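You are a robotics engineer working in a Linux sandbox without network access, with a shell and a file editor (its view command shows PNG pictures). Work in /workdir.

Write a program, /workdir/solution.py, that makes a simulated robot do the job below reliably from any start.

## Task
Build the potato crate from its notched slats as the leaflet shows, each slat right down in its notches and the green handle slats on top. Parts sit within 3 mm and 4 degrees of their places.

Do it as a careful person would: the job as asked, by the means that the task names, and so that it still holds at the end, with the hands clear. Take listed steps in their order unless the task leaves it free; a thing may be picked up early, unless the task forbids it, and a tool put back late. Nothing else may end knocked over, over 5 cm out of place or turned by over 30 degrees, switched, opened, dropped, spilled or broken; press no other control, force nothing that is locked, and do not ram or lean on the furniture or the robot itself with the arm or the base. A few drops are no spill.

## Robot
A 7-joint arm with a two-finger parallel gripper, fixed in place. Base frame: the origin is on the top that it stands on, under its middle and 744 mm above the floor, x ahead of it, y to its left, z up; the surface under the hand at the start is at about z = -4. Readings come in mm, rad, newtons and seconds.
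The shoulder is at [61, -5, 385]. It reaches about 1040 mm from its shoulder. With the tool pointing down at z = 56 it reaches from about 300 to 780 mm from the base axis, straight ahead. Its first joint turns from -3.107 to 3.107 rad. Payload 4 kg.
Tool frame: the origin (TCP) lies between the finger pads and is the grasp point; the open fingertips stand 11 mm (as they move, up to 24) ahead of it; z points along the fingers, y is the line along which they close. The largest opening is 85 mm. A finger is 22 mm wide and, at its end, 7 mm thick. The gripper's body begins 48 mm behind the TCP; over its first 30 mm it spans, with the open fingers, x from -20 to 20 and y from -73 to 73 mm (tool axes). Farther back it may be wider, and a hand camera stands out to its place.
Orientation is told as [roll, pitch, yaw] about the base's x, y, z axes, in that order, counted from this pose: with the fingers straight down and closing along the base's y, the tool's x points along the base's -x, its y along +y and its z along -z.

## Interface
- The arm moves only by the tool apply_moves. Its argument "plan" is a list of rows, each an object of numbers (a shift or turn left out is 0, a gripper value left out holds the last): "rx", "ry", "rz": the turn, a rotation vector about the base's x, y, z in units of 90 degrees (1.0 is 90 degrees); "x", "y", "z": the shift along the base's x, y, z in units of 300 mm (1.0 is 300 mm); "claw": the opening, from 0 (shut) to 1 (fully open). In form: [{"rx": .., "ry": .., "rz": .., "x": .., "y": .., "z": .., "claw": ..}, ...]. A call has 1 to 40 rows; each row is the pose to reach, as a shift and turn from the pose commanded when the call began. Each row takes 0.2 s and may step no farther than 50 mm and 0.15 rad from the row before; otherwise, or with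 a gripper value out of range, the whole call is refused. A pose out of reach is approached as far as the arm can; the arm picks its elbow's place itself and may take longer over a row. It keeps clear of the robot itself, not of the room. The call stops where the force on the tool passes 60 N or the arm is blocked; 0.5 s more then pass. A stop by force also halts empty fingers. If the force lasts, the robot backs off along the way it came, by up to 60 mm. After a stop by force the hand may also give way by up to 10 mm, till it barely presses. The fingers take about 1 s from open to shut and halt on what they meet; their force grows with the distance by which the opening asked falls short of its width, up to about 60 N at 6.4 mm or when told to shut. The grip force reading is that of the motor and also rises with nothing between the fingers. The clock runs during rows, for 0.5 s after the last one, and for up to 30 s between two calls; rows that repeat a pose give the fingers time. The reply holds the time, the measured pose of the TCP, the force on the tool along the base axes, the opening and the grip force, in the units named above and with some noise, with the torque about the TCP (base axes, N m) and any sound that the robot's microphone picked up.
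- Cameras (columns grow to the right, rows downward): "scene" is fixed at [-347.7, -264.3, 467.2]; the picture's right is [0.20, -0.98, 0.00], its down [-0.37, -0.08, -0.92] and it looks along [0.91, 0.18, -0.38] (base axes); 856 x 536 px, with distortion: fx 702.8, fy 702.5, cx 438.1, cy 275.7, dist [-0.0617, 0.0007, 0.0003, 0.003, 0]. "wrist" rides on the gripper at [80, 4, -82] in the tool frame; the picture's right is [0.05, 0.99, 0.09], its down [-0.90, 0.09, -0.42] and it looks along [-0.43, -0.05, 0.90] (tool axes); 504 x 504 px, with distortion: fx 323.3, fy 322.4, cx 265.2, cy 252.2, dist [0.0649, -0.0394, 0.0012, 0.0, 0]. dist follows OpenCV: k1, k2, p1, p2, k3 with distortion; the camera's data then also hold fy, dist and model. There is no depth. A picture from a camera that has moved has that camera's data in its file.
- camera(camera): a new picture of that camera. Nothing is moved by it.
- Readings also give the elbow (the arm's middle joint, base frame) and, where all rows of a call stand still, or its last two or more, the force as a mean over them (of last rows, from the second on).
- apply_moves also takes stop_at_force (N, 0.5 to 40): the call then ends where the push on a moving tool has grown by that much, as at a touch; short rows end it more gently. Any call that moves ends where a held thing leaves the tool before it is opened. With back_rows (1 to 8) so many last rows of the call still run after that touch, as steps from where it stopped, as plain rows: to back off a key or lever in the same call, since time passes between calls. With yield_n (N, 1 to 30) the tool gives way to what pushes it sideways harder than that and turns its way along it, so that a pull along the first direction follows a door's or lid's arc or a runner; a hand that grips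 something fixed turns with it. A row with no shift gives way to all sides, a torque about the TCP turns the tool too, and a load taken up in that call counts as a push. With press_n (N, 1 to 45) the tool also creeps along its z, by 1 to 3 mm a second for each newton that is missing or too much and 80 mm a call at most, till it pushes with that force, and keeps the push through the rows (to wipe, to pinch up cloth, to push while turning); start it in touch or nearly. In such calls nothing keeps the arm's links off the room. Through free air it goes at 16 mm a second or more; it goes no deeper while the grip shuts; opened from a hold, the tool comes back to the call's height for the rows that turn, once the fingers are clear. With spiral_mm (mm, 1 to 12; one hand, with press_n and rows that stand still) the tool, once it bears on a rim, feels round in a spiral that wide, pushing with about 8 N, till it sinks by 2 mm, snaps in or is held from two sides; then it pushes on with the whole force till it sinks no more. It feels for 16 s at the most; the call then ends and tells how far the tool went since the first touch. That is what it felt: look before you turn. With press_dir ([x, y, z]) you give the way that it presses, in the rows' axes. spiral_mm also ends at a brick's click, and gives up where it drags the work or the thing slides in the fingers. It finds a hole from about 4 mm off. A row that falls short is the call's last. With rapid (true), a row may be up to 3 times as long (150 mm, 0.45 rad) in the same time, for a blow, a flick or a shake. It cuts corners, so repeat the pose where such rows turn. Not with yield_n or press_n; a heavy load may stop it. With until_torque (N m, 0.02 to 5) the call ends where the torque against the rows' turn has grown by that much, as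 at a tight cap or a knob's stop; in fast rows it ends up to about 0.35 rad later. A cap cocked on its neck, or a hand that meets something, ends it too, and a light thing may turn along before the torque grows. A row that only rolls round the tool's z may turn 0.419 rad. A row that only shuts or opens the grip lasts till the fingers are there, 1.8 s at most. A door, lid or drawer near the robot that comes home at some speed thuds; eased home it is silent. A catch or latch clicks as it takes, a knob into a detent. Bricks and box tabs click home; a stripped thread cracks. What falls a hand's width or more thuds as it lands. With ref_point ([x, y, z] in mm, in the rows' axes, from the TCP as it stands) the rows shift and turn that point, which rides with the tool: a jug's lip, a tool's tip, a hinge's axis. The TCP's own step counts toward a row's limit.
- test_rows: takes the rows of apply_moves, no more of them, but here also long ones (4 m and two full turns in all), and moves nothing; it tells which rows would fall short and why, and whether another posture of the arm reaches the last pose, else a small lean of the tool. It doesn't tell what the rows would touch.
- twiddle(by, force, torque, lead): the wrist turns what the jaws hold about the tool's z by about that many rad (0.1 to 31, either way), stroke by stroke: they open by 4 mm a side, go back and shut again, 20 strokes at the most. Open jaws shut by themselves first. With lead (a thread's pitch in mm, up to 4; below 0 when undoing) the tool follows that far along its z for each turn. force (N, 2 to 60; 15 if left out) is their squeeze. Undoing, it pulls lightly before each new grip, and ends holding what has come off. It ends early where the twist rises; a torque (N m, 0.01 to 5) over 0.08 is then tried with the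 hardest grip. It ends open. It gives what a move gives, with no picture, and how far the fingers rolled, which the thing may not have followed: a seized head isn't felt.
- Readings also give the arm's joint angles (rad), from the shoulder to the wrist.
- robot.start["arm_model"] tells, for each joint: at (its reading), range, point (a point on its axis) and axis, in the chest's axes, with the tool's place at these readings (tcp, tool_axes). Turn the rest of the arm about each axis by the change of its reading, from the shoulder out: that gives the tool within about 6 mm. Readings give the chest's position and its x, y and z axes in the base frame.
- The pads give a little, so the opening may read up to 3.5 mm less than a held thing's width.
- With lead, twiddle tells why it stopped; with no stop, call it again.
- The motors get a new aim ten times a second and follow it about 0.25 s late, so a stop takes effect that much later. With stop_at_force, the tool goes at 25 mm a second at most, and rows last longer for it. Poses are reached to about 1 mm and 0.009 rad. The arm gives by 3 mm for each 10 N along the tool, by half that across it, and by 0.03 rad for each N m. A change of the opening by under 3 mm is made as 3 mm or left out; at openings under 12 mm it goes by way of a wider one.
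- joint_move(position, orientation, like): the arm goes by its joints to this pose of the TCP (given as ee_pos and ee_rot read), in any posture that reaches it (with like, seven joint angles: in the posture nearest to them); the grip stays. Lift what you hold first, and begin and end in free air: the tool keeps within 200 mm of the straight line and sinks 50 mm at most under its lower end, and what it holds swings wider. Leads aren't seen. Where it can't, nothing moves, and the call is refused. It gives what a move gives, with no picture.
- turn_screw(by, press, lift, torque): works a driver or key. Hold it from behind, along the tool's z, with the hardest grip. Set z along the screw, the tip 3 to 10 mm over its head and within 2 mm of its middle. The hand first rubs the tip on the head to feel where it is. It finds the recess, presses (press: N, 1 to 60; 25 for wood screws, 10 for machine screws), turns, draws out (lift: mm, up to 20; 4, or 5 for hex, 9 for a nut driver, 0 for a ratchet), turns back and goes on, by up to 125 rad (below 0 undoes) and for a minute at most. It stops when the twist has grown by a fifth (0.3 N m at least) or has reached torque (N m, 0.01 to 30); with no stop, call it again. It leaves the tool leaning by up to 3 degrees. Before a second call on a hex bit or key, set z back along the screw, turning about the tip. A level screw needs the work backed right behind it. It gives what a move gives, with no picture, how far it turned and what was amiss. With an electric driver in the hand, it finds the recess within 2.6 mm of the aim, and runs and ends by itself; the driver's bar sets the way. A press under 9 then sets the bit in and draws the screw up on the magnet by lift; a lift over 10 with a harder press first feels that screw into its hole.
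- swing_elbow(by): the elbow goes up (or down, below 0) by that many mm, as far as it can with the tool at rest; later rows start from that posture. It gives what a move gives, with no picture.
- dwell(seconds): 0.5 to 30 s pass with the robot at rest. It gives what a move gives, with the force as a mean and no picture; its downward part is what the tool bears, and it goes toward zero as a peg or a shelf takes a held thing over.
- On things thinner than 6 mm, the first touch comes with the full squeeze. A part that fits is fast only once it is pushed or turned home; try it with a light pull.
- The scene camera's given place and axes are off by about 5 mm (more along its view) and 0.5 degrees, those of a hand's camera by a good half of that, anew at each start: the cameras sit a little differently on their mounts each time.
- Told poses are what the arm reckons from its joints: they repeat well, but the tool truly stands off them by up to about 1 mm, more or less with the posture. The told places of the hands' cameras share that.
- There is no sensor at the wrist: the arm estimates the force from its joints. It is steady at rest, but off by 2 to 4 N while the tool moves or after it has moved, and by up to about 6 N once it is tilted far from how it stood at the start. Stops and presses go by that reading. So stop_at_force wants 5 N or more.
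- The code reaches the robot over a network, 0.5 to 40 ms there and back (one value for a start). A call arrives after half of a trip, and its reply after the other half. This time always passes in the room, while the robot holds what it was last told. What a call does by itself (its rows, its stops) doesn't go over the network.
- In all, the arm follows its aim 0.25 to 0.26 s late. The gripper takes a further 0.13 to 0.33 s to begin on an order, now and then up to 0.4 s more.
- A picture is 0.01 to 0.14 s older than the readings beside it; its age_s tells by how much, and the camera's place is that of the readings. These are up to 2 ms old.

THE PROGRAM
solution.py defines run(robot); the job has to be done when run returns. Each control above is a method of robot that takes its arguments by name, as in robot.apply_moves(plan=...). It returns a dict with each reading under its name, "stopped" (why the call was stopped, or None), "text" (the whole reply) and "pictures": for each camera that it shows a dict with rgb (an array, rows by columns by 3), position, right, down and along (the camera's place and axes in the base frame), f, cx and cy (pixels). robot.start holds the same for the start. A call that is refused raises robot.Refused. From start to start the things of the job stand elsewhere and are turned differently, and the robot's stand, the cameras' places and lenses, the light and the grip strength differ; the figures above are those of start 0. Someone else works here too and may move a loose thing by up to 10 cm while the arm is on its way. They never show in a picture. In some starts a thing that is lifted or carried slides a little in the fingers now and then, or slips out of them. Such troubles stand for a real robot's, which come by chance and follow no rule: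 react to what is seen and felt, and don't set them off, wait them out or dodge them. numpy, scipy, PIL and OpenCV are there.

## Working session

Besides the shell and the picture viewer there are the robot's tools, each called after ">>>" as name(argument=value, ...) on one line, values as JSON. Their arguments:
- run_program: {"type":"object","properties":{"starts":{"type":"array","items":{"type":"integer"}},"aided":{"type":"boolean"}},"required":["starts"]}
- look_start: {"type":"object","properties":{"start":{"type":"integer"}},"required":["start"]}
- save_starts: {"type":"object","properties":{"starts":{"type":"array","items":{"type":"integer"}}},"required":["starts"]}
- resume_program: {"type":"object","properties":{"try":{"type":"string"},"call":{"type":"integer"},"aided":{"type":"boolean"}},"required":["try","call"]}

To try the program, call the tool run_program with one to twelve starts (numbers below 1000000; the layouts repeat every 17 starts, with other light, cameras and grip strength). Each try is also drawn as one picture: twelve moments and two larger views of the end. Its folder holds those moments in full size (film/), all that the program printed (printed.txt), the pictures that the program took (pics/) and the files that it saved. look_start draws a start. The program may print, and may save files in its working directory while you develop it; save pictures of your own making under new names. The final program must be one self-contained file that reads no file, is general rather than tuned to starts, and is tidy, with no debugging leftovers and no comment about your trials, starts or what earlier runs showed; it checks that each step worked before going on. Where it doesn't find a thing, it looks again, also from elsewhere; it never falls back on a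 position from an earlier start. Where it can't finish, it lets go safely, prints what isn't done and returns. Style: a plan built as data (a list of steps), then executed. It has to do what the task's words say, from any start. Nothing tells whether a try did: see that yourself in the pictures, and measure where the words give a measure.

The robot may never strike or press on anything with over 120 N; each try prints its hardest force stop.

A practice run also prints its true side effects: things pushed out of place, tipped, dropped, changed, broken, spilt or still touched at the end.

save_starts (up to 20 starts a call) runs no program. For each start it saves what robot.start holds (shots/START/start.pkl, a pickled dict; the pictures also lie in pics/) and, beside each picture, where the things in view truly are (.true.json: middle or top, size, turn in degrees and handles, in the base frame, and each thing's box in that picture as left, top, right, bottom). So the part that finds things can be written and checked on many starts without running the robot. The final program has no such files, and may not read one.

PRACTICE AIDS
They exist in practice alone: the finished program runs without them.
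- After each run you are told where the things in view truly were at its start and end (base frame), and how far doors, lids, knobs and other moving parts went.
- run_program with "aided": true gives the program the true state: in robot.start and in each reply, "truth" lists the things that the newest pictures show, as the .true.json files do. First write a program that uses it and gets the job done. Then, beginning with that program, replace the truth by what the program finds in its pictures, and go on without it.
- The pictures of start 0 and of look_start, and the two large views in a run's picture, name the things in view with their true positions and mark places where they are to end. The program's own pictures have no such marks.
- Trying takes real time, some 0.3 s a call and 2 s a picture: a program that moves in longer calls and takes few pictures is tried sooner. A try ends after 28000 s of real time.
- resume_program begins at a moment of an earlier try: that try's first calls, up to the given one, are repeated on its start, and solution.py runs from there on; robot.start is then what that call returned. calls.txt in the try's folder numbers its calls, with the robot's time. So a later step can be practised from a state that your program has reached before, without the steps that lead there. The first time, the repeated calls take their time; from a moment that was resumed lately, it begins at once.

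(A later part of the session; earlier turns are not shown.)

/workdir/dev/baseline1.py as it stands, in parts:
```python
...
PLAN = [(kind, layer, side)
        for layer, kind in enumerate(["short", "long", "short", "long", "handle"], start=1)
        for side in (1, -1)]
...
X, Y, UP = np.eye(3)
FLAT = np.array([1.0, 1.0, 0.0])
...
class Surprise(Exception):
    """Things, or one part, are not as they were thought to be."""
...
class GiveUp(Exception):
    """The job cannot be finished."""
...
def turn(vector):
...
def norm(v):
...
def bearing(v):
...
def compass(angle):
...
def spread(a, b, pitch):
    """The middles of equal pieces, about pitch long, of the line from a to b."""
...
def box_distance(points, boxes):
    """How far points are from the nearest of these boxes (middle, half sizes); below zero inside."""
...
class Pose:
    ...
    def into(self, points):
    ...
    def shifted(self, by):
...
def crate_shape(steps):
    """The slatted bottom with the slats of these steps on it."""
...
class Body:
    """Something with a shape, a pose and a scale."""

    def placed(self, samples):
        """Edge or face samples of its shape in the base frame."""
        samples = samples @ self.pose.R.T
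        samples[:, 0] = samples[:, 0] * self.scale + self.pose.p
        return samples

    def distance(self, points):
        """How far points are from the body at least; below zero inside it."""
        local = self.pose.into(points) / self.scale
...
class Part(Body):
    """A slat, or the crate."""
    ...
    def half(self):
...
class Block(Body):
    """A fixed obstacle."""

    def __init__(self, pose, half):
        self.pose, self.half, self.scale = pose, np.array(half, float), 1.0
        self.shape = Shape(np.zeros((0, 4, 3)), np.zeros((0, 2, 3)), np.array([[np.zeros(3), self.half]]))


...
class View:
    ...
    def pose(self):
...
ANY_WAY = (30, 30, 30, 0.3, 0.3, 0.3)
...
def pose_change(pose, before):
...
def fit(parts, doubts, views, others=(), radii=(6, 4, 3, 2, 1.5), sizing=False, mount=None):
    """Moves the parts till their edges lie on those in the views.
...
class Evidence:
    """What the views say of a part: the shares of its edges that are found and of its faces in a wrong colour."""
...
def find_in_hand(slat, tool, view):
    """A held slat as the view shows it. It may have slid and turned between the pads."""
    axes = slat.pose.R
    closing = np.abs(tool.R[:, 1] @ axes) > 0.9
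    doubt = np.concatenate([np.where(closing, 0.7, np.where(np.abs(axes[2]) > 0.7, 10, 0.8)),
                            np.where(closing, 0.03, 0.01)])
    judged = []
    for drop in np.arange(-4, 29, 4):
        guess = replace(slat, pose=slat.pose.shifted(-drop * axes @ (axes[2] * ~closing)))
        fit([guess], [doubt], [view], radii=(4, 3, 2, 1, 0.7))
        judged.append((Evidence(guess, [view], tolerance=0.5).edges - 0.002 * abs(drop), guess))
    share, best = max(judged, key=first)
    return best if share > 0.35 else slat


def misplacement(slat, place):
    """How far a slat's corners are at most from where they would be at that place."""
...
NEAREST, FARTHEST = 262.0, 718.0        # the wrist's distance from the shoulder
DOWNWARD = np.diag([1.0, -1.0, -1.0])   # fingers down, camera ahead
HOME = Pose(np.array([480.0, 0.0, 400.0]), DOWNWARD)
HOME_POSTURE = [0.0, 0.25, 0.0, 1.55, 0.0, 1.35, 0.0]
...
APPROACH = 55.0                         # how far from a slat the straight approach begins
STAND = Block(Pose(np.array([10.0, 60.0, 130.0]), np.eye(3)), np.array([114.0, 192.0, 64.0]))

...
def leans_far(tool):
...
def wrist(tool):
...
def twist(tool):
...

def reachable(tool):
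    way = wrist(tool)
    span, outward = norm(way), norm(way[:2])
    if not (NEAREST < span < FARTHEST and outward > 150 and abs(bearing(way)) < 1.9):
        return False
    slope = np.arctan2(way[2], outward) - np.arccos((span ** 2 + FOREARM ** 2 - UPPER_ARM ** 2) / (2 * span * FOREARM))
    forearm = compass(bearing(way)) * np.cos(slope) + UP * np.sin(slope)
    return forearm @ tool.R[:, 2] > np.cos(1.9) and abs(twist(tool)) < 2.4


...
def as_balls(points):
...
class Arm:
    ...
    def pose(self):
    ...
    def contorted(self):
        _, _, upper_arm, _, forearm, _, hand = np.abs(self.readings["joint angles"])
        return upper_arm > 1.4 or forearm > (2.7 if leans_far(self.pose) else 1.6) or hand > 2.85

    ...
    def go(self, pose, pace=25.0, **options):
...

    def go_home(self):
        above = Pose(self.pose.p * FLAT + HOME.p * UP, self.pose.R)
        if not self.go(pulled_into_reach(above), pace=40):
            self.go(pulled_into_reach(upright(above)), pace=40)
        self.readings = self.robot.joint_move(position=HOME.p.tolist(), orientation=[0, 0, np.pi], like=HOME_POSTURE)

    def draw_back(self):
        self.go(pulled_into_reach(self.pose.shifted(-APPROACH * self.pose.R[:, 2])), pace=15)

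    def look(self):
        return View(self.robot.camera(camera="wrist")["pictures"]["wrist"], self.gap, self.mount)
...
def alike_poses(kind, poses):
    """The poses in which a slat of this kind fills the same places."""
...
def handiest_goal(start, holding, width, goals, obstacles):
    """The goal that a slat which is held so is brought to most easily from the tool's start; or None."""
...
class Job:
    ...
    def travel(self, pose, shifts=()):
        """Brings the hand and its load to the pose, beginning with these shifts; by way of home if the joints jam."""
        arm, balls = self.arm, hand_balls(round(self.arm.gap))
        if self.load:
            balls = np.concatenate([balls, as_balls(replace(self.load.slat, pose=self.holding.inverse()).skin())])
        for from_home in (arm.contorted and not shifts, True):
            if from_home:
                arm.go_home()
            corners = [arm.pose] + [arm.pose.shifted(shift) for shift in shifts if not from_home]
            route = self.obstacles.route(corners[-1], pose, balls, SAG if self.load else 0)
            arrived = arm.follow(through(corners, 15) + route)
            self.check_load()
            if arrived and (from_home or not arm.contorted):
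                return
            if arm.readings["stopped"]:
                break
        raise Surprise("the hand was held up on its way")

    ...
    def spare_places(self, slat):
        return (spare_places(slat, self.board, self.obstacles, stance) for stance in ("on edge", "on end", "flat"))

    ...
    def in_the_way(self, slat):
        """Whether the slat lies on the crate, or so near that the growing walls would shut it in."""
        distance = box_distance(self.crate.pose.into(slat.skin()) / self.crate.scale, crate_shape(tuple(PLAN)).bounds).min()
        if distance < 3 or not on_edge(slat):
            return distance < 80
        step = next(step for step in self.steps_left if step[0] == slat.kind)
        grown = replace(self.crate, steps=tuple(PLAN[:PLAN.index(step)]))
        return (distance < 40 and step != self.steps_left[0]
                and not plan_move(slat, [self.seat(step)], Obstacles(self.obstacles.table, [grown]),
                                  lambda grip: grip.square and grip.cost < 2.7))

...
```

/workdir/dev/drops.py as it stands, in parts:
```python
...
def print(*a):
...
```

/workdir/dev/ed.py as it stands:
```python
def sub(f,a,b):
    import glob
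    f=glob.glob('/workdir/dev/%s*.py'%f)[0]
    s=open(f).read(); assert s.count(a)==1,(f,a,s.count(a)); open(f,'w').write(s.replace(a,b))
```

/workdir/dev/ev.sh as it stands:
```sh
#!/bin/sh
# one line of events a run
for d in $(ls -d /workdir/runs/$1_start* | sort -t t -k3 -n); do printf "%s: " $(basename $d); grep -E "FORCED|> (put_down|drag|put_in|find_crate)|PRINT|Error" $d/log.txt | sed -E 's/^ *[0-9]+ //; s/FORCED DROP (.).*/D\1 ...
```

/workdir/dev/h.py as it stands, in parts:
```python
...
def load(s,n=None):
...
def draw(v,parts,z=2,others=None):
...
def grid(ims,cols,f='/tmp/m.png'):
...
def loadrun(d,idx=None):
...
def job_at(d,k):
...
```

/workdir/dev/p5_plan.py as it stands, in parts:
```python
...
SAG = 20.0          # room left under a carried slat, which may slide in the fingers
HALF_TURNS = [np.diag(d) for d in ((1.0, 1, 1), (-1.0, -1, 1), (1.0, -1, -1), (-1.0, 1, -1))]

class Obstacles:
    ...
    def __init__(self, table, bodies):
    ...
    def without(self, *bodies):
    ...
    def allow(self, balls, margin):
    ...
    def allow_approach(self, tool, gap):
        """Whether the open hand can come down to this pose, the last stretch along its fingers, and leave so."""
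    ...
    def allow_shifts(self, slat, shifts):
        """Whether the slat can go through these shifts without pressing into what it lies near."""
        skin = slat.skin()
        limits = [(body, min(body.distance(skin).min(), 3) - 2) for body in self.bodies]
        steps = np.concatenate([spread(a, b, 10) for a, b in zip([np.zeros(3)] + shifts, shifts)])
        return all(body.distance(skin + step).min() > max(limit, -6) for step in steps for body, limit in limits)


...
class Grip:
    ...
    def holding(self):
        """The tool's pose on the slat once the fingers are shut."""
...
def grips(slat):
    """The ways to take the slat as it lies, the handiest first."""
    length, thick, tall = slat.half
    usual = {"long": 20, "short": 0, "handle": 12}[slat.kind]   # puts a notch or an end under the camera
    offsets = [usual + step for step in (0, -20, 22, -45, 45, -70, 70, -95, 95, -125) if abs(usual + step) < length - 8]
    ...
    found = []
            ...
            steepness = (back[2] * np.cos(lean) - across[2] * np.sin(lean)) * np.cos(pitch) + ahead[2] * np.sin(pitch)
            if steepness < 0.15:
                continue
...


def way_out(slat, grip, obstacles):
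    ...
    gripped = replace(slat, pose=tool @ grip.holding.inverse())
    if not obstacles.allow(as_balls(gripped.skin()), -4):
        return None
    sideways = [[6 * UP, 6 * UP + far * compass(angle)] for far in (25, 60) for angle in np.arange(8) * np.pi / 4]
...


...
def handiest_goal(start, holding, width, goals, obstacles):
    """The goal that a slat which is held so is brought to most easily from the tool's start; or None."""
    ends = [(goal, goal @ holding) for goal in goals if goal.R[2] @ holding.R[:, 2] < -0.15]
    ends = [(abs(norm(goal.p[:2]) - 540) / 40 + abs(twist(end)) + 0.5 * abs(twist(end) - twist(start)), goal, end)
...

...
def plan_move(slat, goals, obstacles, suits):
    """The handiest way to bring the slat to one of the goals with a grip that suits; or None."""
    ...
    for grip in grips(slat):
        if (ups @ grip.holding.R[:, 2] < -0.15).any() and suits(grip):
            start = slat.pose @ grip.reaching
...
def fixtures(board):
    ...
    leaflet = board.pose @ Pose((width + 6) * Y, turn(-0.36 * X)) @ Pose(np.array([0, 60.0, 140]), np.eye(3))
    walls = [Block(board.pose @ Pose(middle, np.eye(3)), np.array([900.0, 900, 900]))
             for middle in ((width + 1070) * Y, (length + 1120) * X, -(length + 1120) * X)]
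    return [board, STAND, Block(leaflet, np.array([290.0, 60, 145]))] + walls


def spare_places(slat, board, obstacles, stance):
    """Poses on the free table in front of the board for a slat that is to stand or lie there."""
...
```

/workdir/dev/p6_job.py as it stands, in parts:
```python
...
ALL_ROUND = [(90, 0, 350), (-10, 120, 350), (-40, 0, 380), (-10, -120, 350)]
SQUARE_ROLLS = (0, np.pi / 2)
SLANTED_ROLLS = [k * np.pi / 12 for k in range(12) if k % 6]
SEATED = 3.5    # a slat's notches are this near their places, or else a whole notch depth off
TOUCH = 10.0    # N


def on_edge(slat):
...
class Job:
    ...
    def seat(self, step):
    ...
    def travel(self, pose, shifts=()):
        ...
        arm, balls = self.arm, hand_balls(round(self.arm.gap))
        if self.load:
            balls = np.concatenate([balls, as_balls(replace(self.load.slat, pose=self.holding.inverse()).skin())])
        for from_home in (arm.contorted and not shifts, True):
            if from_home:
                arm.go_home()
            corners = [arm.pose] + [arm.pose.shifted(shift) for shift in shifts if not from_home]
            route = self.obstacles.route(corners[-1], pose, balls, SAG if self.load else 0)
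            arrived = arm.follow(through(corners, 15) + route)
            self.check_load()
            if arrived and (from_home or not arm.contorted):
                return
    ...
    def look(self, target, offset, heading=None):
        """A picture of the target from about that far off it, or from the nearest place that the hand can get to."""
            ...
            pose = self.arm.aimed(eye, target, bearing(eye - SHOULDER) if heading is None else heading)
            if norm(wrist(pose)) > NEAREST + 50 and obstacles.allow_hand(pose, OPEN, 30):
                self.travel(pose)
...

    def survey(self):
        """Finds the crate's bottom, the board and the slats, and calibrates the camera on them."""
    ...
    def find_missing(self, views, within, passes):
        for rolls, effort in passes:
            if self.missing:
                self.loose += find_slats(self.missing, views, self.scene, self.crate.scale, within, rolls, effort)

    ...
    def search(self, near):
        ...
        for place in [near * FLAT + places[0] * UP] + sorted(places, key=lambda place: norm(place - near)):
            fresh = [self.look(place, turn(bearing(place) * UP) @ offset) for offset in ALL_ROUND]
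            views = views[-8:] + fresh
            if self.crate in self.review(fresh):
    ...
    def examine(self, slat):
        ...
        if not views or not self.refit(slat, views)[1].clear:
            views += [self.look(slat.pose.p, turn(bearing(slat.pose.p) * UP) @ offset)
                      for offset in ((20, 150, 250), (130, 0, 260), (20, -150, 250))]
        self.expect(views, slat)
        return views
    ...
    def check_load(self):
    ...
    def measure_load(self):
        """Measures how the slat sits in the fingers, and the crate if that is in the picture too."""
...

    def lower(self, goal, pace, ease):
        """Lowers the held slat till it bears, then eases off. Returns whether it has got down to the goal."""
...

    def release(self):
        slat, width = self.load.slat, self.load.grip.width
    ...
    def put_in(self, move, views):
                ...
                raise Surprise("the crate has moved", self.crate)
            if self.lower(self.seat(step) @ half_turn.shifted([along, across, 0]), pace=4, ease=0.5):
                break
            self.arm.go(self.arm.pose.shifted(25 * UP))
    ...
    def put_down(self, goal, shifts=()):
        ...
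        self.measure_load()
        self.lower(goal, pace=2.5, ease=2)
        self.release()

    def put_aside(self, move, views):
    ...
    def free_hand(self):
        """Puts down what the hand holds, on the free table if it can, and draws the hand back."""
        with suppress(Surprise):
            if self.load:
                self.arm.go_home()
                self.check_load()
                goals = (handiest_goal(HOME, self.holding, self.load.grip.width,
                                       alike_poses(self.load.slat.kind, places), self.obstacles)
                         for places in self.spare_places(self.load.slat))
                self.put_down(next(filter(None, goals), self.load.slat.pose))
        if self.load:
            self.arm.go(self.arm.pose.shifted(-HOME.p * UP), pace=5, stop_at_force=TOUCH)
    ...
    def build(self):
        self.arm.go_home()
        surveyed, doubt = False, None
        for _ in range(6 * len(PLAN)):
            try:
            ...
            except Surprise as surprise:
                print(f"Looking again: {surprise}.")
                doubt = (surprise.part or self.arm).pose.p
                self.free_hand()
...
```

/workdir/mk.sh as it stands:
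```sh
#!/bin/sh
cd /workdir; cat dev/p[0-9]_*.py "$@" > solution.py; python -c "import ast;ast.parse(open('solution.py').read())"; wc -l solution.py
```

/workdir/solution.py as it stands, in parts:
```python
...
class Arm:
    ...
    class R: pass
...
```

View /tmp/m.png

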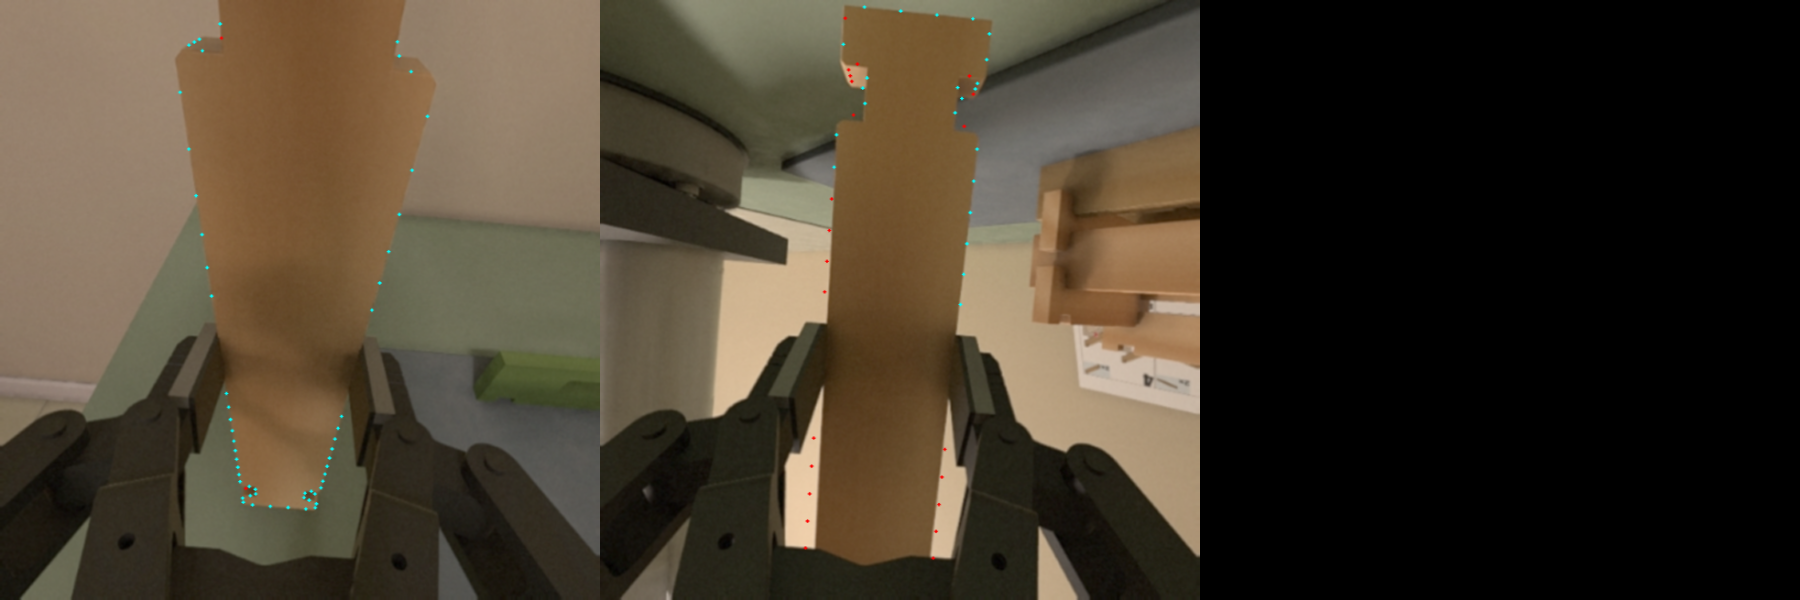

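```bash
cd /workdir && cat > /tmp/e.py <<'E'
exec(open('/workdir/dev/ed.py').read())
# in-hand
sub('p3','''    share, best = max(judged, key=first)
    return best if share > 0.35 else slat
''','''    share, best = max(judged, key=first)
    if closing[2]:      # the narrow edges let it pivot easily
        fit([best], [(2, 10, 0.7, 0.01, 0.01, 0.3)], [view], radii=(3, 2, 1.5, 1, 1, 0.7))
    return best if share > 0.35 else slat
''')
# reach
sub('p4','''def reachable(tool):
    way = wrist(tool)''','''def reachable(tool):
    """Whether the arm gets there with its elbow up and without flipping its wrist."""
    way = wrist(tool)''')
sub('p4','''    forearm = compass(bearing(way)) * np.cos(slope) + UP * np.sin(slope)
    return forearm @ tool.R[:, 2] > np.cos(1.9) and abs(twist(tool)) < 2.4
''','''    fingers = turn(-bearing(way) * UP) @ tool.R[:, 2]
    along, _, above = turn(slope * Y) @ fingers
    return along > np.cos(1.9) and above < 0.15 - 0.5 * max(fingers[0], 0) and abs(twist(tool)) < 2.4
''')
sub('p4','''    def go_home(self):
        above''','''    def go_home(self):
        """Raises the hand and unwinds the joints. Where the robot refuses that, raises the elbow instead."""
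        above''')
sub('p4','''        self.readings = self.robot.joint_move(position=HOME.p.tolist(), orientation=[0, 0, np.pi], like=HOME_POSTURE)
''','''        try:
            self.readings = self.robot.joint_move(position=HOME.p.tolist(), orientation=[0, 0, np.pi],
                                                  like=HOME_POSTURE)
        except self.robot.Refused:
            self.readings = self.robot.swing_elbow(by=200)
''')
sub('p4','''        return upper_arm > 1.4 or forearm > (2.7 if leans_far(self.pose) else 1.6) or hand > 2.85''',
 '''        return upper_arm > 1.2 or forearm > 1.7 or hand > 2.8''')
# planning
sub('p5','''HALF_TURNS = [''','''STEEP = 0.45        # the least sine of the angle at which the fingers point down
STANCES = ("on edge", "on end", "flat")
HALF_TURNS = [''')
sub('p5','if steepness < 0.15:','if steepness < STEEP:')
sub('p5','goal.R[2] @ holding.R[:, 2] < -0.15]','goal.R[2] @ holding.R[:, 2] < -STEEP]')
sub('p5','(ups @ grip.holding.R[:, 2] < -0.15)','(ups @ grip.holding.R[:, 2] < -STEEP)')
sub('p5','''        limits = [(body, min(body.distance(skin).min(), 3) - 2) for body in self.bodies]
        steps = np.concatenate([spread(a, b, 10) for a, b in zip([np.zeros(3)] + shifts, shifts)])
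        return all(body.distance(skin + step).min() > max(limit, -6) for step in steps for body, limit in limits)
''','''        limits = [(body, np.clip(body.distance(skin).min(), -body.spare - 4, 3) - 2) for body in self.bodies]
        steps = np.concatenate([spread(a, b, 10) for a, b in zip([np.zeros(3)] + shifts, shifts)])
        return all(body.distance(skin + step).min() > limit for step in steps for body, limit in limits)
''')
sub('p5','''    if not obstacles.allow(as_balls(gripped.skin()), -4):
        return None''','''    if not obstacles.without(*(body for body in obstacles.bodies if body.spare)).allow(as_balls(gripped.skin()), -4):
        return None''')
sub('p1','''    """Something with a shape, a pose and a scale."""
''','''    """Something with a shape, a pose and a scale."""
    spare = 0.0     # how much larger than the thing itself its shape may be
''')
sub('p1','''    def __init__(self, pose, half):
        self.pose, self.half, self.scale = pose, np.array(half, float), 1.0''','''    def __init__(self, pose, half, spare=0.0):
        self.pose, self.half, self.spare, self.scale = pose, np.array(half, float), spare, 1.0''')
sub('p5','Block(leaflet, np.array([290.0, 60, 145]))]','Block(leaflet, (290, 60, 145), spare=60)]')
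sub('p5','np.eye(3)), np.array([900.0, 900, 900]))','np.eye(3)), (900, 900, 900), spare=60)')
sub('p4','np.eye(3)), np.array([114.0, 192.0, 64.0]))','np.eye(3)), (114, 192, 64))')
s=open('/workdir/dev/p5_plan.py').read()
s=s[:s.index('def spare_places')]+'''def spare_places(slat, stance, board, crate, obstacles):
    """Free poses in this stance, on the board or on the table in front of it, from which the slat can be retaken."""
    tilts, height, pitches = {
        "on edge": ([np.zeros(3)], slat.half[2], [0]),
        "on end": ([np.pi / 2 * Y, -np.pi / 2 * Y], slat.half[0], [0.75, -0.75]),
        "flat": ([np.pi / 2 * X, -np.pi / 2 * X], slat.half[1], []),
    }[stance]
    holdings = [Pose(12 * UP, turn(pitch * Y) @ DOWNWARD) for pitch in pitches]
    _, width, top = board.half
    rows = [(0, top), (-80, top), (-width - 50, -top)] + [(-width - 120, -top)] * (stance != "on end")
    obstacles, places = obstacles.without(slat), []
    for x, (y, level), k, tilt in itertools.product(range(-360, 361, 45), rows, range(8), tilts):
        place = board.pose @ Pose(np.array([x, y, level + height]), turn(k * np.pi / 4 * UP) @ turn(tilt))
        skin = replace(slat, pose=place).skin()
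        overhang = (np.abs(board.pose.into(skin)) - board.half)[:, :2].max(1)
        if (overhang.max() < -8 if level > 0 else 20 < overhang.min() and overhang.max() < 200) \\
                and norm(skin * FLAT).min() > 170 and crate_distance(crate, skin) > 85 \\
                and all(body.distance(skin).min() > 40 for body in obstacles.without(board).bodies) \\
                and (not holdings or any(obstacles.allow_approach(place @ holding, 30) for holding in holdings)):
            places.append(place)
    return places
'''
s=s.replace('''def spare_places''','''def crate_distance(crate, points):
    """How far the points are from the room that the finished crate fills."""
    return box_distance(crate.pose.into(points), crate.scale * crate_shape(tuple(PLAN)).bounds).min()


def spare_places''')
open('/workdir/dev/p5_plan.py','w').write(s)
sub('p6','''        distance = box_distance(self.crate.pose.into(slat.skin()) / self.crate.scale, crate_shape(tuple(PLAN)).bounds).min()
''','''        distance = crate_distance(self.crate, slat.skin())
''')
sub('p6','''        return (spare_places(slat, self.board, self.obstacles, stance) for stance in ("on edge", "on end", "flat"))''',
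'''        return (spare_places(slat, stance, self.board, self.crate, self.obstacles) for stance in STANCES)''')
sub('p6','if arrived and (from_home or not arm.contorted):','if arrived and (from_home or self.load or not arm.contorted):')
E
python /tmp/e.py; cat > /tmp/a.py <<'E'
exec(open('/workdir/dev/h.py').read())
j=job_at('013_start19',93)
for s in j.loose:
    for st in STANCES:
        t=time.time(); P=spare_places(s,st,j.board,j.crate,j.obstacles); t1=time.time()
        m=plan_move(s,P,j.obstacles,lambda g:True)
        print(s,st,len(P),'%.1f %.1f'%(t1-t,time.time()-t1),m and (m.grip,m.way_out,j.board.pose.into(m.goal.p)))
E
OMP_NUM_THREADS=1 python /tmp/a.py
```

```text
handle[235.3 242.9  36.3] yaw56.2 up[-0. -0.  1.] on edge 15 0.1 0.0 (faces1 lean0.00 pitch0.00 tcp[12.  0. 17.] open30 cost0.1, [array([ 0.,  0., 20.])], array([-225.  ,    0.  ,   32.97]))
handle[235.3 242.9  36.3] yaw56.2 up[-0. -0.  1.] on end 51 0.3 0.0 (faces1 lean0.00 pitch0.50 tcp[12.  0. 19.] open30 cost2.0, [array([ 0.,  0., 20.])], array([225.  ,  -0.  ,  99.06]))
handle[235.3 242.9  36.3] yaw56.2 up[-0. -0.  1.] flat 28 0.1 0.1 None
handle[ 481.9 -245.4   25.6] yaw146.6 up[-0.01 -0.    1.  ] on edge 48 0.2 0.0 (faces1 lean0.00 pitch0.00 tcp[12.  0. 17.] open30 cost0.1, [array([ 0.,  0., 20.])], array([ 135.  , -274.  ,   21.47]))
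handle[ 481.9 -245.4   25.6] yaw146.6 up[-0.01 -0.    1.  ] on end 65 0.4 0.1 (faces1 lean0.00 pitch0.50 tcp[-33.   0.  19.] open30 cost3.7, [array([ 0.,  0., 20.])], array([ 135.  , -204.  ,   87.56]))
handle[ 481.9 -245.4   25.6] yaw146.6 up[-0.01 -0.    1.  ] flat 52 0.1 0.1 None
long[ 630.  -345.7  126. ] yaw-70.0 up[-1. -0. -0.] on edge 0 0.0 0.1 None
long[ 630.  -345.7  126. ] yaw-70.0 up[-1. -0. -0.] on end 72 0.4 0.1 (faces1 lean0.00 pitch-0.75 tcp[20.  0. 12.] open30 cost3.6, [array([ 0.,  0., 20.])], array([ -45.  , -204.  ,  121.58]))
long[ 630.  -345.7  126. ] yaw-70.0 up[-1. -0. -0.] flat 4 0.1 0.3 None
long[562.6 107.6  96.2] yaw-127.8 up[ 0.72  0.69 -0.05] on edge 0 0.0 0.1 None
long[562.6 107.6  96.2] yaw-127.8 up[ 0.72  0.69 -0.05] on end 54 0.3 0.1 (faces0 lean0.00 pitch-0.75 tcp[-25.   0.  20.] open59 cost4.4, [array([0., 0., 6.]), array([-25.,   0.,   6.])], array([ -45.  , -204.  ,  121.58]))
long[562.6 107.6  96.2] yaw-127.8 up[ 0.72  0.69 -0.05] flat 4 0.1 1.2 None
```

```bash
cd /workdir && cat > /tmp/e.py <<'E'
exec(open('/workdir/dev/ed.py').read())
sub('p5','''        if (overhang.max() < -8 if level > 0 else 20 < overhang.min() and overhang.max() < 200) \\
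                and norm(skin * FLAT).min() > 170 and crate_distance(crate, skin) > 85 \\
                and all(body.distance(skin).min() > 40 for body in obstacles.without(board).bodies) \\
                and (not holdings or any(obstacles.allow_approach(place @ holding, 30) for holding in holdings)):
''','''        supported = overhang.max() < -5 if level > 0 else 20 < overhang.min() and overhang.max() < 200
        if (supported and norm(skin * FLAT).min() > FOOT_RADIUS + 50 and crate_distance(crate, skin) > 85
                and all(body.distance(skin).min() > 40 - body.spare / 2 for body in obstacles.without(board).bodies)
                and (not holdings or any(obstacles.allow_approach(place @ holding, 30) for holding in holdings))):
''')
sub('p4','''STAND = Block(''','''FOOT_RADIUS = 120.0
STAND = Block(''')
# lowering
s=open('/workdir/dev/p6_job.py').read()
a=s.index('    def lower('); b=s.index('    def release(')
s=s[:a]+'''    def lower(self, goal, beyond, pace, ease):
        """Lowers the held slat till it bears, then eases off. Returns how far above the goal it bore."""
        target = goal @ self.holding
        if self.arm.go(target.shifted(28 * UP)):
            self.arm.go(target.shifted(-beyond * UP), pace, stop_at_force=TOUCH)
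        touch = self.arm.pose.p[2]
        self.arm.go(Pose(target.p * FLAT + (touch + ease) * UP, target.R))
        self.check_load()
        if touch - target.p[2] > SEATED:
            self.measure_load()
        return touch - (goal @ self.holding).p[2]

'''+s[b:]
open('/workdir/dev/p6_job.py','w').write(s)
sub('p6','''            if self.lower(self.seat(step) @ half_turn.shifted([along, across, 0]), pace=4, ease=0.5):
''','''            goal = self.seat(step) @ half_turn.shifted([along, across, 0])
            if self.lower(goal, beyond=4, pace=4, ease=0.5) < SEATED + 1:
''')
sub('p6','''        self.lower(goal, pace=2.5, ease=2)
        self.release()
''','''        if self.lower(goal, beyond=25, pace=2.5, ease=2.5) > 9:
            raise Surprise("the slat does not get down to the table")
        self.release().pose = goal
''')
a='''        with suppress(Surprise):
            if self.load:
                self.arm.go_home()
                self.check_load()
                goals = (handiest_goal(HOME, self.holding, self.load.grip.width,
                                       alike_poses(self.load.slat.kind, places), self.obstacles)
                         for places in self.spare_places(self.load.slat))
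                self.put_down(next(filter(None, goals), self.load.slat.pose))
'''
sub('p6',a,'''        if self.load:
            slat, width = self.load.slat, self.load.grip.width
            self.arm.go_home()
            for places in [*self.spare_places(slat), [slat.pose]]:
                with suppress(Surprise):
                    self.check_load()
                    goal = handiest_goal(HOME, self.holding, width, alike_poses(slat.kind, places), self.obstacles)
                    if self.load and goal:
                        self.put_down(goal)
''')
# looking
sub('p6','if norm(wrist(pose)) > NEAREST + 50 and obstacles','if norm(wrist(pose)) > NEAREST + 50 and norm(pose.p[:2]) > 300 and obstacles')
sub('p6','''            fresh = [self.look(place, turn(bearing(place) * UP) @ offset) for offset in ALL_ROUND]
''','''            fresh = self.look_round(place, ALL_ROUND)
''')
sub('p6','''            views += [self.look(slat.pose.p, turn(bearing(slat.pose.p) * UP) @ offset)
                      for offset in ((20, 150, 250), (130, 0, 260), (20, -150, 250))]
''','''            views += self.look_round(slat.pose.p, CLOSE_ROUND)
''')
sub('p6','''SQUARE_ROLLS = (''','''CLOSE_ROUND = [(20, 150, 250), (130, 0, 260), (20, -150, 250)]
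SQUARE_ROLLS = (''')
sub('p6','''    def survey(self):''','''    def look_round(self, target, offsets):
        """Pictures of the target from those of these offsets (outward, left, up) that the hand gets to."""
        views = []
        for offset in offsets:
            with suppress(Surprise):
                views.append(self.look(target, turn(bearing(target) * UP) @ offset))
            if self.arm.readings["stopped"]:
                raise Surprise("the hand met something")
        return views

    def survey(self):''')
sub('p6','''            if self.missing:
                self.loose += find_slats''','''            if self.missing and len(views) > 1:
                self.loose += find_slats''')
sub('p6','''        surveyed, doubt = False, None
        for _ in range(6 * len(PLAN)):''','''        surveyed, doubt, setbacks = False, None, Counter()
        for _ in range(9 * len(PLAN)):''')
sub('p6','''                print(f"Looking again: {surprise}.")
''','''                setback = str(surprise), len(self.steps_left)
                setbacks[setback] += 1
                if setbacks[setback] > PATIENCE:
                    raise GiveUp(surprise) from None
                print(f"Looking again: {surprise}.")
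''')
sub('p6','''TOUCH = 10.0    # N
''','''TOUCH = 10.0    # N
PATIENCE = 6    # how often the same thing may go wrong in one step
''')
E
python /tmp/e.py; OMP_NUM_THREADS=1 python /tmp/a.py | grep long; ./mk.sh dev/tail.py dev/drops.py
```

```text
long[ 630.  -345.7  126. ] yaw-70.0 up[-1. -0. -0.] on edge 6 0.1 0.0 (faces1 lean0.00 pitch-0.75 tcp[20.  0. 12.] open30 cost3.6, [array([ 0.,  0., 20.])], array([225.  ,  -0.  ,  27.13]))
long[ 630.  -345.7  126. ] yaw-70.0 up[-1. -0. -0.] on end 72 0.4 0.0 (faces1 lean0.00 pitch-0.75 tcp[20.  0. 12.] open30 cost3.6, [array([ 0.,  0., 20.])], array([ -45.  , -204.  ,  121.58]))
long[ 630.  -345.7  126. ] yaw-70.0 up[-1. -0. -0.] flat 16 0.1 0.4 None
long[562.6 107.6  96.2] yaw-127.8 up[ 0.72  0.69 -0.05] on edge 6 0.1 0.3 (faces1 lean-0.07 pitch-0.75 tcp[-75.   0.  13.] open32 cost8.1, [array([ 0.,  0., 20.])], array([225.  ,  -0.  ,  27.13]))
long[562.6 107.6  96.2] yaw-127.8 up[ 0.72  0.69 -0.05] on end 54 0.3 0.1 (faces0 lean0.00 pitch-0.75 tcp[-25.   0.  20.] open59 cost4.4, [array([0., 0., 6.]), array([-25.,   0.,   6.])], array([ -45.  , -204.  ,  121.58]))
long[562.6 107.6  96.2] yaw-127.8 up[ 0.72  0.69 -0.05] flat 16 0.1 0.2 (faces0 lean0.00 pitch-0.25 tcp[-75.   0.  21.] open59 cost5.4, [array([0., 0., 6.]), array([-25.,   0.,   6.])], array([270.  ,  -0.  ,  12.55]))
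1718 solution.py
```

>>> run_program(starts=[23,24,25,26,27,28], aided=true)

```text
start 23: the program ran to its end; ended at 1949 s after 1036 calls; force stops 0; side effects: none; picture: runs/022_start23/film.png
truly, at the start (base frame, mm): slatted bottom middle [575.0, -24.0, 28.0], turned -36.0 degrees; short slat middle [334.0, 153.0, 28.0], turned 54.0 degrees; short slat middle [368.0, 128.0, 28.0], turned 54.0 degrees; long slat middle [803.0, -228.0, 28.0], turned 54.0 degrees; long slat middle [769.0, -202.0, 28.0], turned 54.0 degrees; short slat middle [376.0, 90.0, 28.0], turned 51.0 degrees; short slat middle [437.0, 77.0, 28.0], turned 54.0 degrees; long slat middle [734.0, -177.0, 28.0], turned 54.0 degrees; long slat middle [700.0, -152.0, 28.0], turned 54.0 degrees; handle slat middle [300.0, 178.0, 34.0], turned 54.0 degrees; handle slat middle [494.0, -136.0, 34.0], turned -36.0 degrees; leaflet middle [734.0, 174.0, 129.0], turned -34.0 degrees
truly, at the end (base frame, mm): slatted bottom middle [577.0, -23.0, 28.0], turned -36.0 degrees; short slat middle [495.0, 36.0, 108.0], turned 54.0 degrees; short slat middle [659.0, -82.0, 108.0], turned 54.0 degrees; long slat middle [712.0, -156.0, 28.0], turned -127.0 degrees; long slat middle [350.0, -196.0, 3.0], turned 112.0 degrees; short slat middle [495.0, 36.0, 55.0], turned 54.0 degrees; short slat middle [659.0, -82.0, 55.0], turned 54.0 degrees; long slat middle [538.0, -78.0, 81.0], turned 144.0 degrees; long slat middle [617.0, 32.0, 81.0], turned -36.0 degrees; handle slat middle [300.0, 178.0, 34.0], turned 54.0 degrees; handle slat middle [576.0, -403.0, 3.0], turned -36.0 degrees; crate parts board middle [558.0, -48.0, 2.0], turned -36.0 degrees; leaflet middle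 [734.0, 174.0, 129.0], turned -34.0 degrees
Stopped: the fingers cannot get at a short slat. Not done: short slat of layer 3, long slat of layer 4, long slat of layer 4, handle slat of layer 5, handle slat of layer 5.

start 24: the program ran to its end; ended at 1097 s after 634 calls; force stops 0; side effects: none; picture: runs/022_start24/film.png
truly, at the start (base frame, mm): slatted bottom middle [545.0, 136.0, 29.0], turned -134.0 degrees; short slat middle [754.0, 349.0, 29.0], turned -44.0 degrees; short slat middle [724.0, 319.0, 29.0], turned -44.0 degrees; long slat middle [257.0, -78.0, 29.0], turned -34.0 degrees; long slat middle [342.0, -30.0, 29.0], turned -44.0 degrees; short slat middle [693.0, 279.0, 29.0], turned -44.0 degrees; short slat middle [665.0, 258.0, 29.0], turned -44.0 degrees; long slat middle [372.0, 1.0, 29.0], turned -44.0 degrees; long slat middle [401.0, 31.0, 29.0], turned -44.0 degrees; handle slat middle [784.0, 379.0, 34.0], turned -44.0 degrees; handle slat middle [447.0, 232.0, 34.0], turned -134.0 degrees; crate parts board middle [524.0, 156.0, 1.0], turned -134.0 degrees; leaflet middle [707.0, -46.0, 128.0], turned -135.0 degrees
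truly, at the end (base frame, mm): slatted bottom middle [546.0, 135.0, 29.0], turned -134.0 degrees; short slat middle [620.0, 210.0, 56.0], turned -44.0 degrees; short slat middle [620.0, 210.0, 111.0], turned -44.0 degrees; long slat middle [598.0, 86.0, 138.0], turned 46.0 degrees; long slat middle [496.0, 184.0, 83.0], turned 46.0 degrees; short slat middle [474.0, 60.0, 56.0], turned -44.0 degrees; short slat middle [474.0, 60.0, 111.0], turned -44.0 degrees; long slat middle [597.0, 86.0, 83.0], turned 46.0 degrees; long slat middle [497.0, 184.0, 138.0], turned 46.0 degrees; handle slat middle [474.0, 60.0, 171.0], turned -44.0 degrees; handle slat middle [621.0, 210.0, 171.0], turned 136.0 degrees; leaflet middle [707.0, -46.0, 128.0], turned -135.0 degrees; crate parts board middle [524.0, 156.0, 1.0], turned -134.0 degrees
The crate is built.

start 25: the program ran to its end; ended at 3806 s after 2135 calls; force stops 0; side effects: crate slat21 was dropped, not set down; crate slat10 was dropped, not set down; picture: runs/022_start25/film.png
truly, at the start (base frame, mm): slatted bottom middle [574.0, -39.0, 33.0], turned -37.0 degrees; short slat middle [332.0, 142.0, 33.0], turned 53.0 degrees; short slat middle [367.0, 116.0, 33.0], turned 53.0 degrees; long slat middle [864.0, -291.0, 33.0], turned 53.0 degrees; long slat middle [767.0, -219.0, 33.0], turned 53.0 degrees; short slat middle [401.0, 91.0, 33.0], turned 53.0 degrees; short slat middle [408.0, 41.0, 33.0], turned 49.0 degrees; long slat middle [732.0, -194.0, 33.0], turned 53.0 degrees; long slat middle [698.0, -168.0, 33.0], turned 53.0 degrees; handle slat middle [298.0, 168.0, 40.0], turned 53.0 degrees; handle slat middle [493.0, -146.0, 40.0], turned -37.0 degrees
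truly, at the end (base frame, mm): slatted bottom middle [574.0, -40.0, 33.0], turned -37.0 degrees; short slat middle [483.0, 29.0, 123.0], turned -127.0 degrees; short slat middle [666.0, -107.0, 123.0], turned 53.0 degrees; long slat middle [620.0, 22.0, 152.0], turned 143.0 degrees; long slat middle [529.0, -101.0, 152.0], turned 143.0 degrees; short slat middle [484.0, 29.0, 63.0], turned 53.0 degrees; short slat middle [666.0, -108.0, 63.0], turned 53.0 degrees; long slat middle [529.0, -101.0, 93.0], turned -37.0 degrees; long slat middle [620.0, 22.0, 93.0], turned 143.0 degrees; handle slat middle [665.0, -107.0, 188.0], turned 54.0 degrees; handle slat middle [451.0, -324.0, 6.0], turned -37.0 degrees; crate parts board middle [556.0, -62.0, 4.0], turned -37.0 degrees; leaflet middle [707.0, 181.0, 131.0], turned -35.0 degrees
Stopped: too many attempts have failed. Not done: handle slat of layer 5.

start 26: the program ran to its end; ended at 1026 s after 569 calls; force stops 0; side effects: none; picture: runs/022_start26/film.png
truly, at the start (base frame, mm): slatted bottom middle [538.0, -34.0, 29.0], turned -143.0 degrees; short slat middle [782.0, 148.0, 29.0], turned -53.0 degrees; short slat middle [747.0, 122.0, 29.0], turned -53.0 degrees; long slat middle [272.0, -196.0, 29.0], turned -53.0 degrees; long slat middle [307.0, -170.0, 29.0], turned -53.0 degrees; short slat middle [712.0, 96.0, 29.0], turned -53.0 degrees; short slat middle [677.0, 70.0, 29.0], turned -53.0 degrees; long slat middle [342.0, -144.0, 29.0], turned -53.0 degrees; long slat middle [376.0, -118.0, 29.0], turned -53.0 degrees; handle slat middle [816.0, 174.0, 35.0], turned -53.0 degrees; handle slat middle [455.0, 76.0, 35.0], turned -143.0 degrees; crate parts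 board middle [520.0, -11.0, 3.0], turned -143.0 degrees; leaflet middle [712.0, -222.0, 129.0], turned -144.0 degrees
truly, at the end (base frame, mm): slatted bottom middle [537.0, -35.0, 29.0], turned -143.0 degrees; short slat middle [457.0, -96.0, 108.0], turned -53.0 degrees; short slat middle [617.0, 25.0, 108.0], turned -53.0 degrees; long slat middle [496.0, 19.0, 134.0], turned 37.0 degrees; long slat middle [577.0, -89.0, 134.0], turned 37.0 degrees; short slat middle [617.0, 25.0, 55.0], turned -53.0 degrees; short slat middle [457.0, -95.0, 55.0], turned -53.0 degrees; long slat middle [497.0, 19.0, 82.0], turned 37.0 degrees; long slat middle [578.0, -89.0, 82.0], turned 37.0 degrees; handle slat middle [617.0, 25.0, 166.0], turned -53.0 degrees; handle slat middle [457.0, -96.0, 166.0], turned 127.0 degrees; crate parts board middle [520.0, -11.0, 3.0], turned -143.0 degrees; leaflet middle [712.0, -222.0, 129.0], turned -144.0 degrees
The crate is built.

start 27: the program ran to its end; ended at 612 s after 385 calls; force stops 0; side effects: none; picture: runs/022_start27/film.png
truly, at the start (base frame, mm): slatted bottom middle [511.0, 91.0, 28.0], turned 47.0 degrees; short slat middle [741.0, 335.0, 28.0], turned -42.0 degrees; short slat middle [711.0, 302.0, 28.0], turned -42.0 degrees; long slat middle [256.0, -60.0, 28.0], turned 140.0 degrees; long slat middle [331.0, -75.0, 28.0], turned -42.0 degrees; short slat middle [682.0, 270.0, 28.0], turned -42.0 degrees; short slat middle [652.0, 237.0, 28.0], turned -42.0 degrees; long slat middle [360.0, -42.0, 28.0], turned -42.0 degrees; long slat middle [390.0, -9.0, 28.0], turned -42.0 degrees; handle slat middle [770.0, 368.0, 34.0], turned -42.0 degrees; handle slat middle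 [432.0, 198.0, 34.0], turned -132.0 degrees
truly, at the end (base frame, mm): slatted bottom middle [513.0, 92.0, 28.0], turned 47.0 degrees; short slat middle [582.0, 166.0, 107.0], turned -43.0 degrees; short slat middle [446.0, 18.0, 107.0], turned -42.0 degrees; long slat middle [464.0, 138.0, 133.0], turned 47.0 degrees; long slat middle [563.0, 47.0, 133.0], turned 47.0 degrees; short slat middle [581.0, 166.0, 54.0], turned -43.0 degrees; short slat middle [445.0, 18.0, 54.0], turned -43.0 degrees; long slat middle [464.0, 138.0, 81.0], turned 47.0 degrees; long slat middle [563.0, 46.0, 81.0], turned 47.0 degrees; handle slat middle [581.0, 166.0, 165.0], turned -43.0 degrees; handle slat middle [446.0, 19.0, 165.0], turned 138.0 degrees; leaflet middle [741.0, -57.0, 129.0], turned -132.0 degrees; crate parts board middle [512.0, 125.0, 2.0], turned -132.0 degrees
The crate is built.

start 28: the program ran to its end; ended at 1682 s after 962 calls; force stops 0; side effects: crate slat20 was dropped, not set down; picture: runs/022_start28/film.png
truly, at the start (base frame, mm): slatted bottom middle [546.0, 209.0, 29.0], turned -13.0 degrees; short slat middle [238.0, 282.0, 29.0], turned 77.0 degrees; short slat middle [281.0, 272.0, 29.0], turned 77.0 degrees; long slat middle [886.0, 118.0, 29.0], turned 69.0 degrees; long slat middle [808.0, 117.0, 29.0], turned 77.0 degrees; short slat middle [325.0, 261.0, 29.0], turned 77.0 degrees; short slat middle [369.0, 251.0, 29.0], turned 77.0 degrees; long slat middle [764.0, 127.0, 29.0], turned 77.0 degrees; long slat middle [720.0, 137.0, 29.0], turned 77.0 degrees; handle slat middle [194.0, 292.0, 35.0], turned 77.0 degrees; handle slat middle [514.0, 75.0, 35.0], turned -13.0 degrees; crate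 parts board middle [539.0, 180.0, 0.0], turned -13.0 degrees
truly, at the end (base frame, mm): slatted bottom middle [545.0, 209.0, 29.0], turned -13.0 degrees; short slat middle [438.0, 233.0, 116.0], turned 77.0 degrees; short slat middle [654.0, 184.0, 116.0], turned 77.0 degrees; long slat middle [450.0, 11.0, 10.0], turned -50.0 degrees; long slat middle [529.0, 136.0, 87.0], turned 167.0 degrees; short slat middle [437.0, 234.0, 58.0], turned 77.0 degrees; short slat middle [654.0, 184.0, 58.0], turned 77.0 degrees; long slat middle [563.0, 282.0, 87.0], turned 167.0 degrees; long slat middle [562.0, 281.0, 145.0], turned 167.0 degrees; handle slat middle [194.0, 292.0, 35.0], turned 77.0 degrees; handle slat middle [255.0, 118.0, 13.0], turned 104.0 degrees; crate parts board middle [539.0, 180.0, 0.0], turned -13.0 degrees
Stopped: the slat slipped out of the fingers. Not done: long slat of layer 4, handle slat of layer 5, handle slat of layer 5.
```

```bash
cd /workdir; dev/ev.sh 022
```

```text
022_start23: 4xi Dl s aside119 i Dl s aside119 Dl aside16 i Dl s aside119 3xi aside119 Dl s DRAG aside2 aside130 Dl s aside130 aside28 Dl s 6x[the fingers cannot get at a short slat] Stopped: the fingers cannot get at a short slat. Not done: short slat of layer 3, long slat of layer 4, long slat of layer 4, handle slat of layer 5, handle slat of layer 5. 

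022_start24: i Ds s aside89 2xi Ds s aside89 2xi Dl s aside2 2xi s i aside16 Ds s aside89 DRAG aside2 aside28 Ds s i aside28 2xi aside123 aside28 2xi aside89 aside22 Dh s i The crate is built. 

022_start25: 2xi Ds s i Ds s i Ds s i [the hand was held up on its way] i [the hand was held up on its way] 3xi Dl s 2xi Ds s 2xi Ds s aside100 Ds s aside100 aside21 Ds s aside100 aside21 Ds s i [the slat does not go into its notches] aside21 i [the slat does not go into its notches] aside21 Ds aside100 Ds s 2x[the hand was held up on its way] aside21 DRAG aside5 Dh s i Ds s aside100 Ds s 2x[the hand was held up on its way] aside21 2xi Dl s aside137 Dl s aside137 i aside21 2xi 5xaside5 Dh s aside5 Dh s 12xaside5 Dh s 2xaside5 Dh s 3xaside5 Stopped: too many attempts have failed. Not done: handle slat of layer 5. 

022_start26: 2xi Ds s i Ds s i Ds s 2xi Dl s i Ds s i Ds s i [a part (crate) is not where it was] aside86 aside17 3xi Dl s 3xi The crate is built. 

022_start27: 4xi Dl s 5xi Dl s aside118 [a part (long) is not where it was] aside118 aside28 i Dl s 3xi The crate is built. 

022_start28: i Ds s i Ds s 3xi Dl s aside130 i Dl s 2xi Dl s 2xi Ds s 2xi Ds s 2xi Dl s aside141 aside16 Dl s i aside130 aside16 Dl s aside16 Dl s aside130 DRAG aside93 aside16 i Dl s i Dl s [the fingers did not shut on the slat] aside1 3xaside130 Dl [the slat does not get down to the table] aside130 aside1 aside130 Dl s aside130 aside16 Dl [the slat does not get down to the table] aside16 Dl aside130 Dl s aside130 Dl Stopped: the slat slipped out of the fingers. Not done: long slat of layer 4, handle slat of layer 5, handle slat of layer 5. 
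```

```bash
cd /workdir && f=runs/022_start23/log.txt; n=$(grep -n "FORCED" $f | tail -1 | cut -d: -f1); tail -n +$n $f | grep -vE "#[0-9]* (apply|joint)|picture|> review|> count" | cut -c1-400 | head -32; grep -n "count_seated [0-9]" $f | awk '{print $NF}' | uniq | tr '\n' ' '
```

```text
   41 FORCED DROP long 24 28
   41 PRINT Looking again: the slat slipped out of the fingers.
   41 > free_hand
   41 > search [ 751.9 -165.5  116.2]
   41   refit crate [ 1.  -0.8 -0.1] (crate[577.  -23.7   7.9] yaw-35.9 up[-0.  0.  1.], <n1748 e0.69 x0.69 c0.00>)
   41   refit long [-0.  -1.1  0. ] (long[ 349.9 -196.7    2.8] yaw-67.9 up[-0.  1.  0.], <n166 e0.79 x0.25 c0.00>)
   41 < review []
   41   refit crate [ 0.9 -0.6 -0.1] (crate[576.9 -23.5   7.9] yaw-35.9 up[-0.  0.  1.], <n1639 e0.59 x0.62 c0.00>)
   41   refit long [-0.  -1.1  0. ] (long[ 349.9 -196.7    2.8] yaw-67.9 up[-0.  1.  0.], <n166 e0.79 x0.25 c0.00>)
   41 < review []
   45   MISPLACED 123.3
   45 < count_seated 5
   45   refit crate [ 0.7 -0.4 -0. ] (crate[576.7 -23.3   8. ] yaw-35.9 up[-0.  0.  1.], <n1464 e0.60 x0.61 c0.00>)
   45   refit long [-0.3 -0.7  0. ] (long[ 349.6 -196.3    2.7] yaw-67.6 up[0. 1. 0.], <n142 e0.82 x0.32 c0.00>)
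   45 < review []
   45   refit crate [ 0.7 -0.4 -0. ] (crate[576.7 -23.3   8. ] yaw-35.9 up[-0.  0.  1.], <n1464 e0.60 x0.61 c0.00>)
   45   refit long [-0.3 -0.7  0. ] (long[ 349.6 -196.3    2.7] yaw-67.6 up[0. 1. 0.], <n142 e0.82 x0.32 c0.00>)
   45 < review []
   52   MISPLACED 123.3
   52 < count_seated 5
   53   refit crate [ 1.2 -0.7 -0.1] (crate[577.2 -23.6   7.9] yaw-35.9 up[-0.  0.  1.], <n924 e0.59 x0.56 c0.00>)
   53 < review []
   53   refit crate [ 1.2 -0.7 -0.1] (crate[577.2 -23.6   7.9] yaw-35.9 up[-0.  0.  1.], <n924 e0.59 x0.56 c0.00>)
   53 < review []
   62   MISPLACED 123.3
   62 < count_seated 5
   62   refit crate [ 0.9 -0.7 -0.1] (crate[576.9 -23.7   8. ] yaw-36.0 up[-0.  0.  1.], <n284 e0.66 x0.73 c0.00>)
   62 < review []
   62 < review []
   70   MISPLACED 121.6
   70 < count_seated 5
   70 < review []
1 2 3 4 5 6 5 
```

```bash
cd /workdir && f=runs/022_start23/log.txt; n=$(grep -n "FORCED" $f | tail -1 | cut -d: -f1); tail -n +$n $f | grep picture | head -1; cat > /tmp/a.py <<'E'
exec(open('/workdir/dev/h.py').read())
k=int(sys.argv[1]); V=list(loadrun('022_start23',range(k,k+4)).values()); j=job_at('022_start23',k)
for step in j.crate.steps[-2:]:
    rest=replace(j.crate,steps=tuple(o for o in j.crate.steps if o!=step)); p=Part(step[0],j.seat(step),rest.scale)
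    print(step,Evidence(p,V,[rest]+j.loose),[Evidence(p,[v],[rest]+j.loose) for v in V])
    q=replace(p); fit([q],[ANY_WAY],V,[rest]); print(pose_change(q.pose,p.pose),Evidence(q,V,[rest]+j.loose),[Evidence(q,[v],[rest]+j.loose) for v in V])
grid([draw(v,v.parts,1.5) for v in V],2)
E
OMP_NUM_THREADS=1 python /tmp/a.py $(tail -n +$n $f | grep picture | head -1 | sed 's/.*v//')
```

```text
   41     #447 picture v125
('short', 3, 1) <n347 e0.32 x0.55 c0.00 s40> [<n88 e0.27 x0.51 c0.00 s7>, <n80 e0.28 x0.60 c0.00 s9>, <n86 e0.35 x0.52 c0.00 s14>, <n93 e0.30 x0.51 c0.00 s11>]
[ 0.38 -1.39 -0.75  0.01  0.01 -0.  ] <n348 e0.75 x0.82 c0.00 s229> [<n88 e0.68 x0.82 c0.00 s56>, <n80 e0.75 x0.84 c0.00 s55>, <n85 e0.73 x0.82 c0.00 s57>, <n95 e0.72 x0.70 c0.00 s62>]
('short', 3, -1) <n140 e0.57 x0.83 c0.00 s60> [<n55 e0.56 x0.85 c0.00 s26>, <n8 e0.45 x0.00 c0.00 s3>, <n14 e0.37 x0.00 c0.00 s3>, <n63 e0.53 x0.74 c0.00 s27>]
[ 1.31 -1.13 -0.01  0.02  0.02 -0.01] <n143 e0.74 x0.85 c0.00 s88> [<n56 e0.71 x0.82 c0.00 s36>, <n8 e0.62 x0.00 c0.00 s6>, <n15 e0.57 x0.00 c0.00 s7>, <n64 e0.69 x0.80 c0.00 s39>]
```

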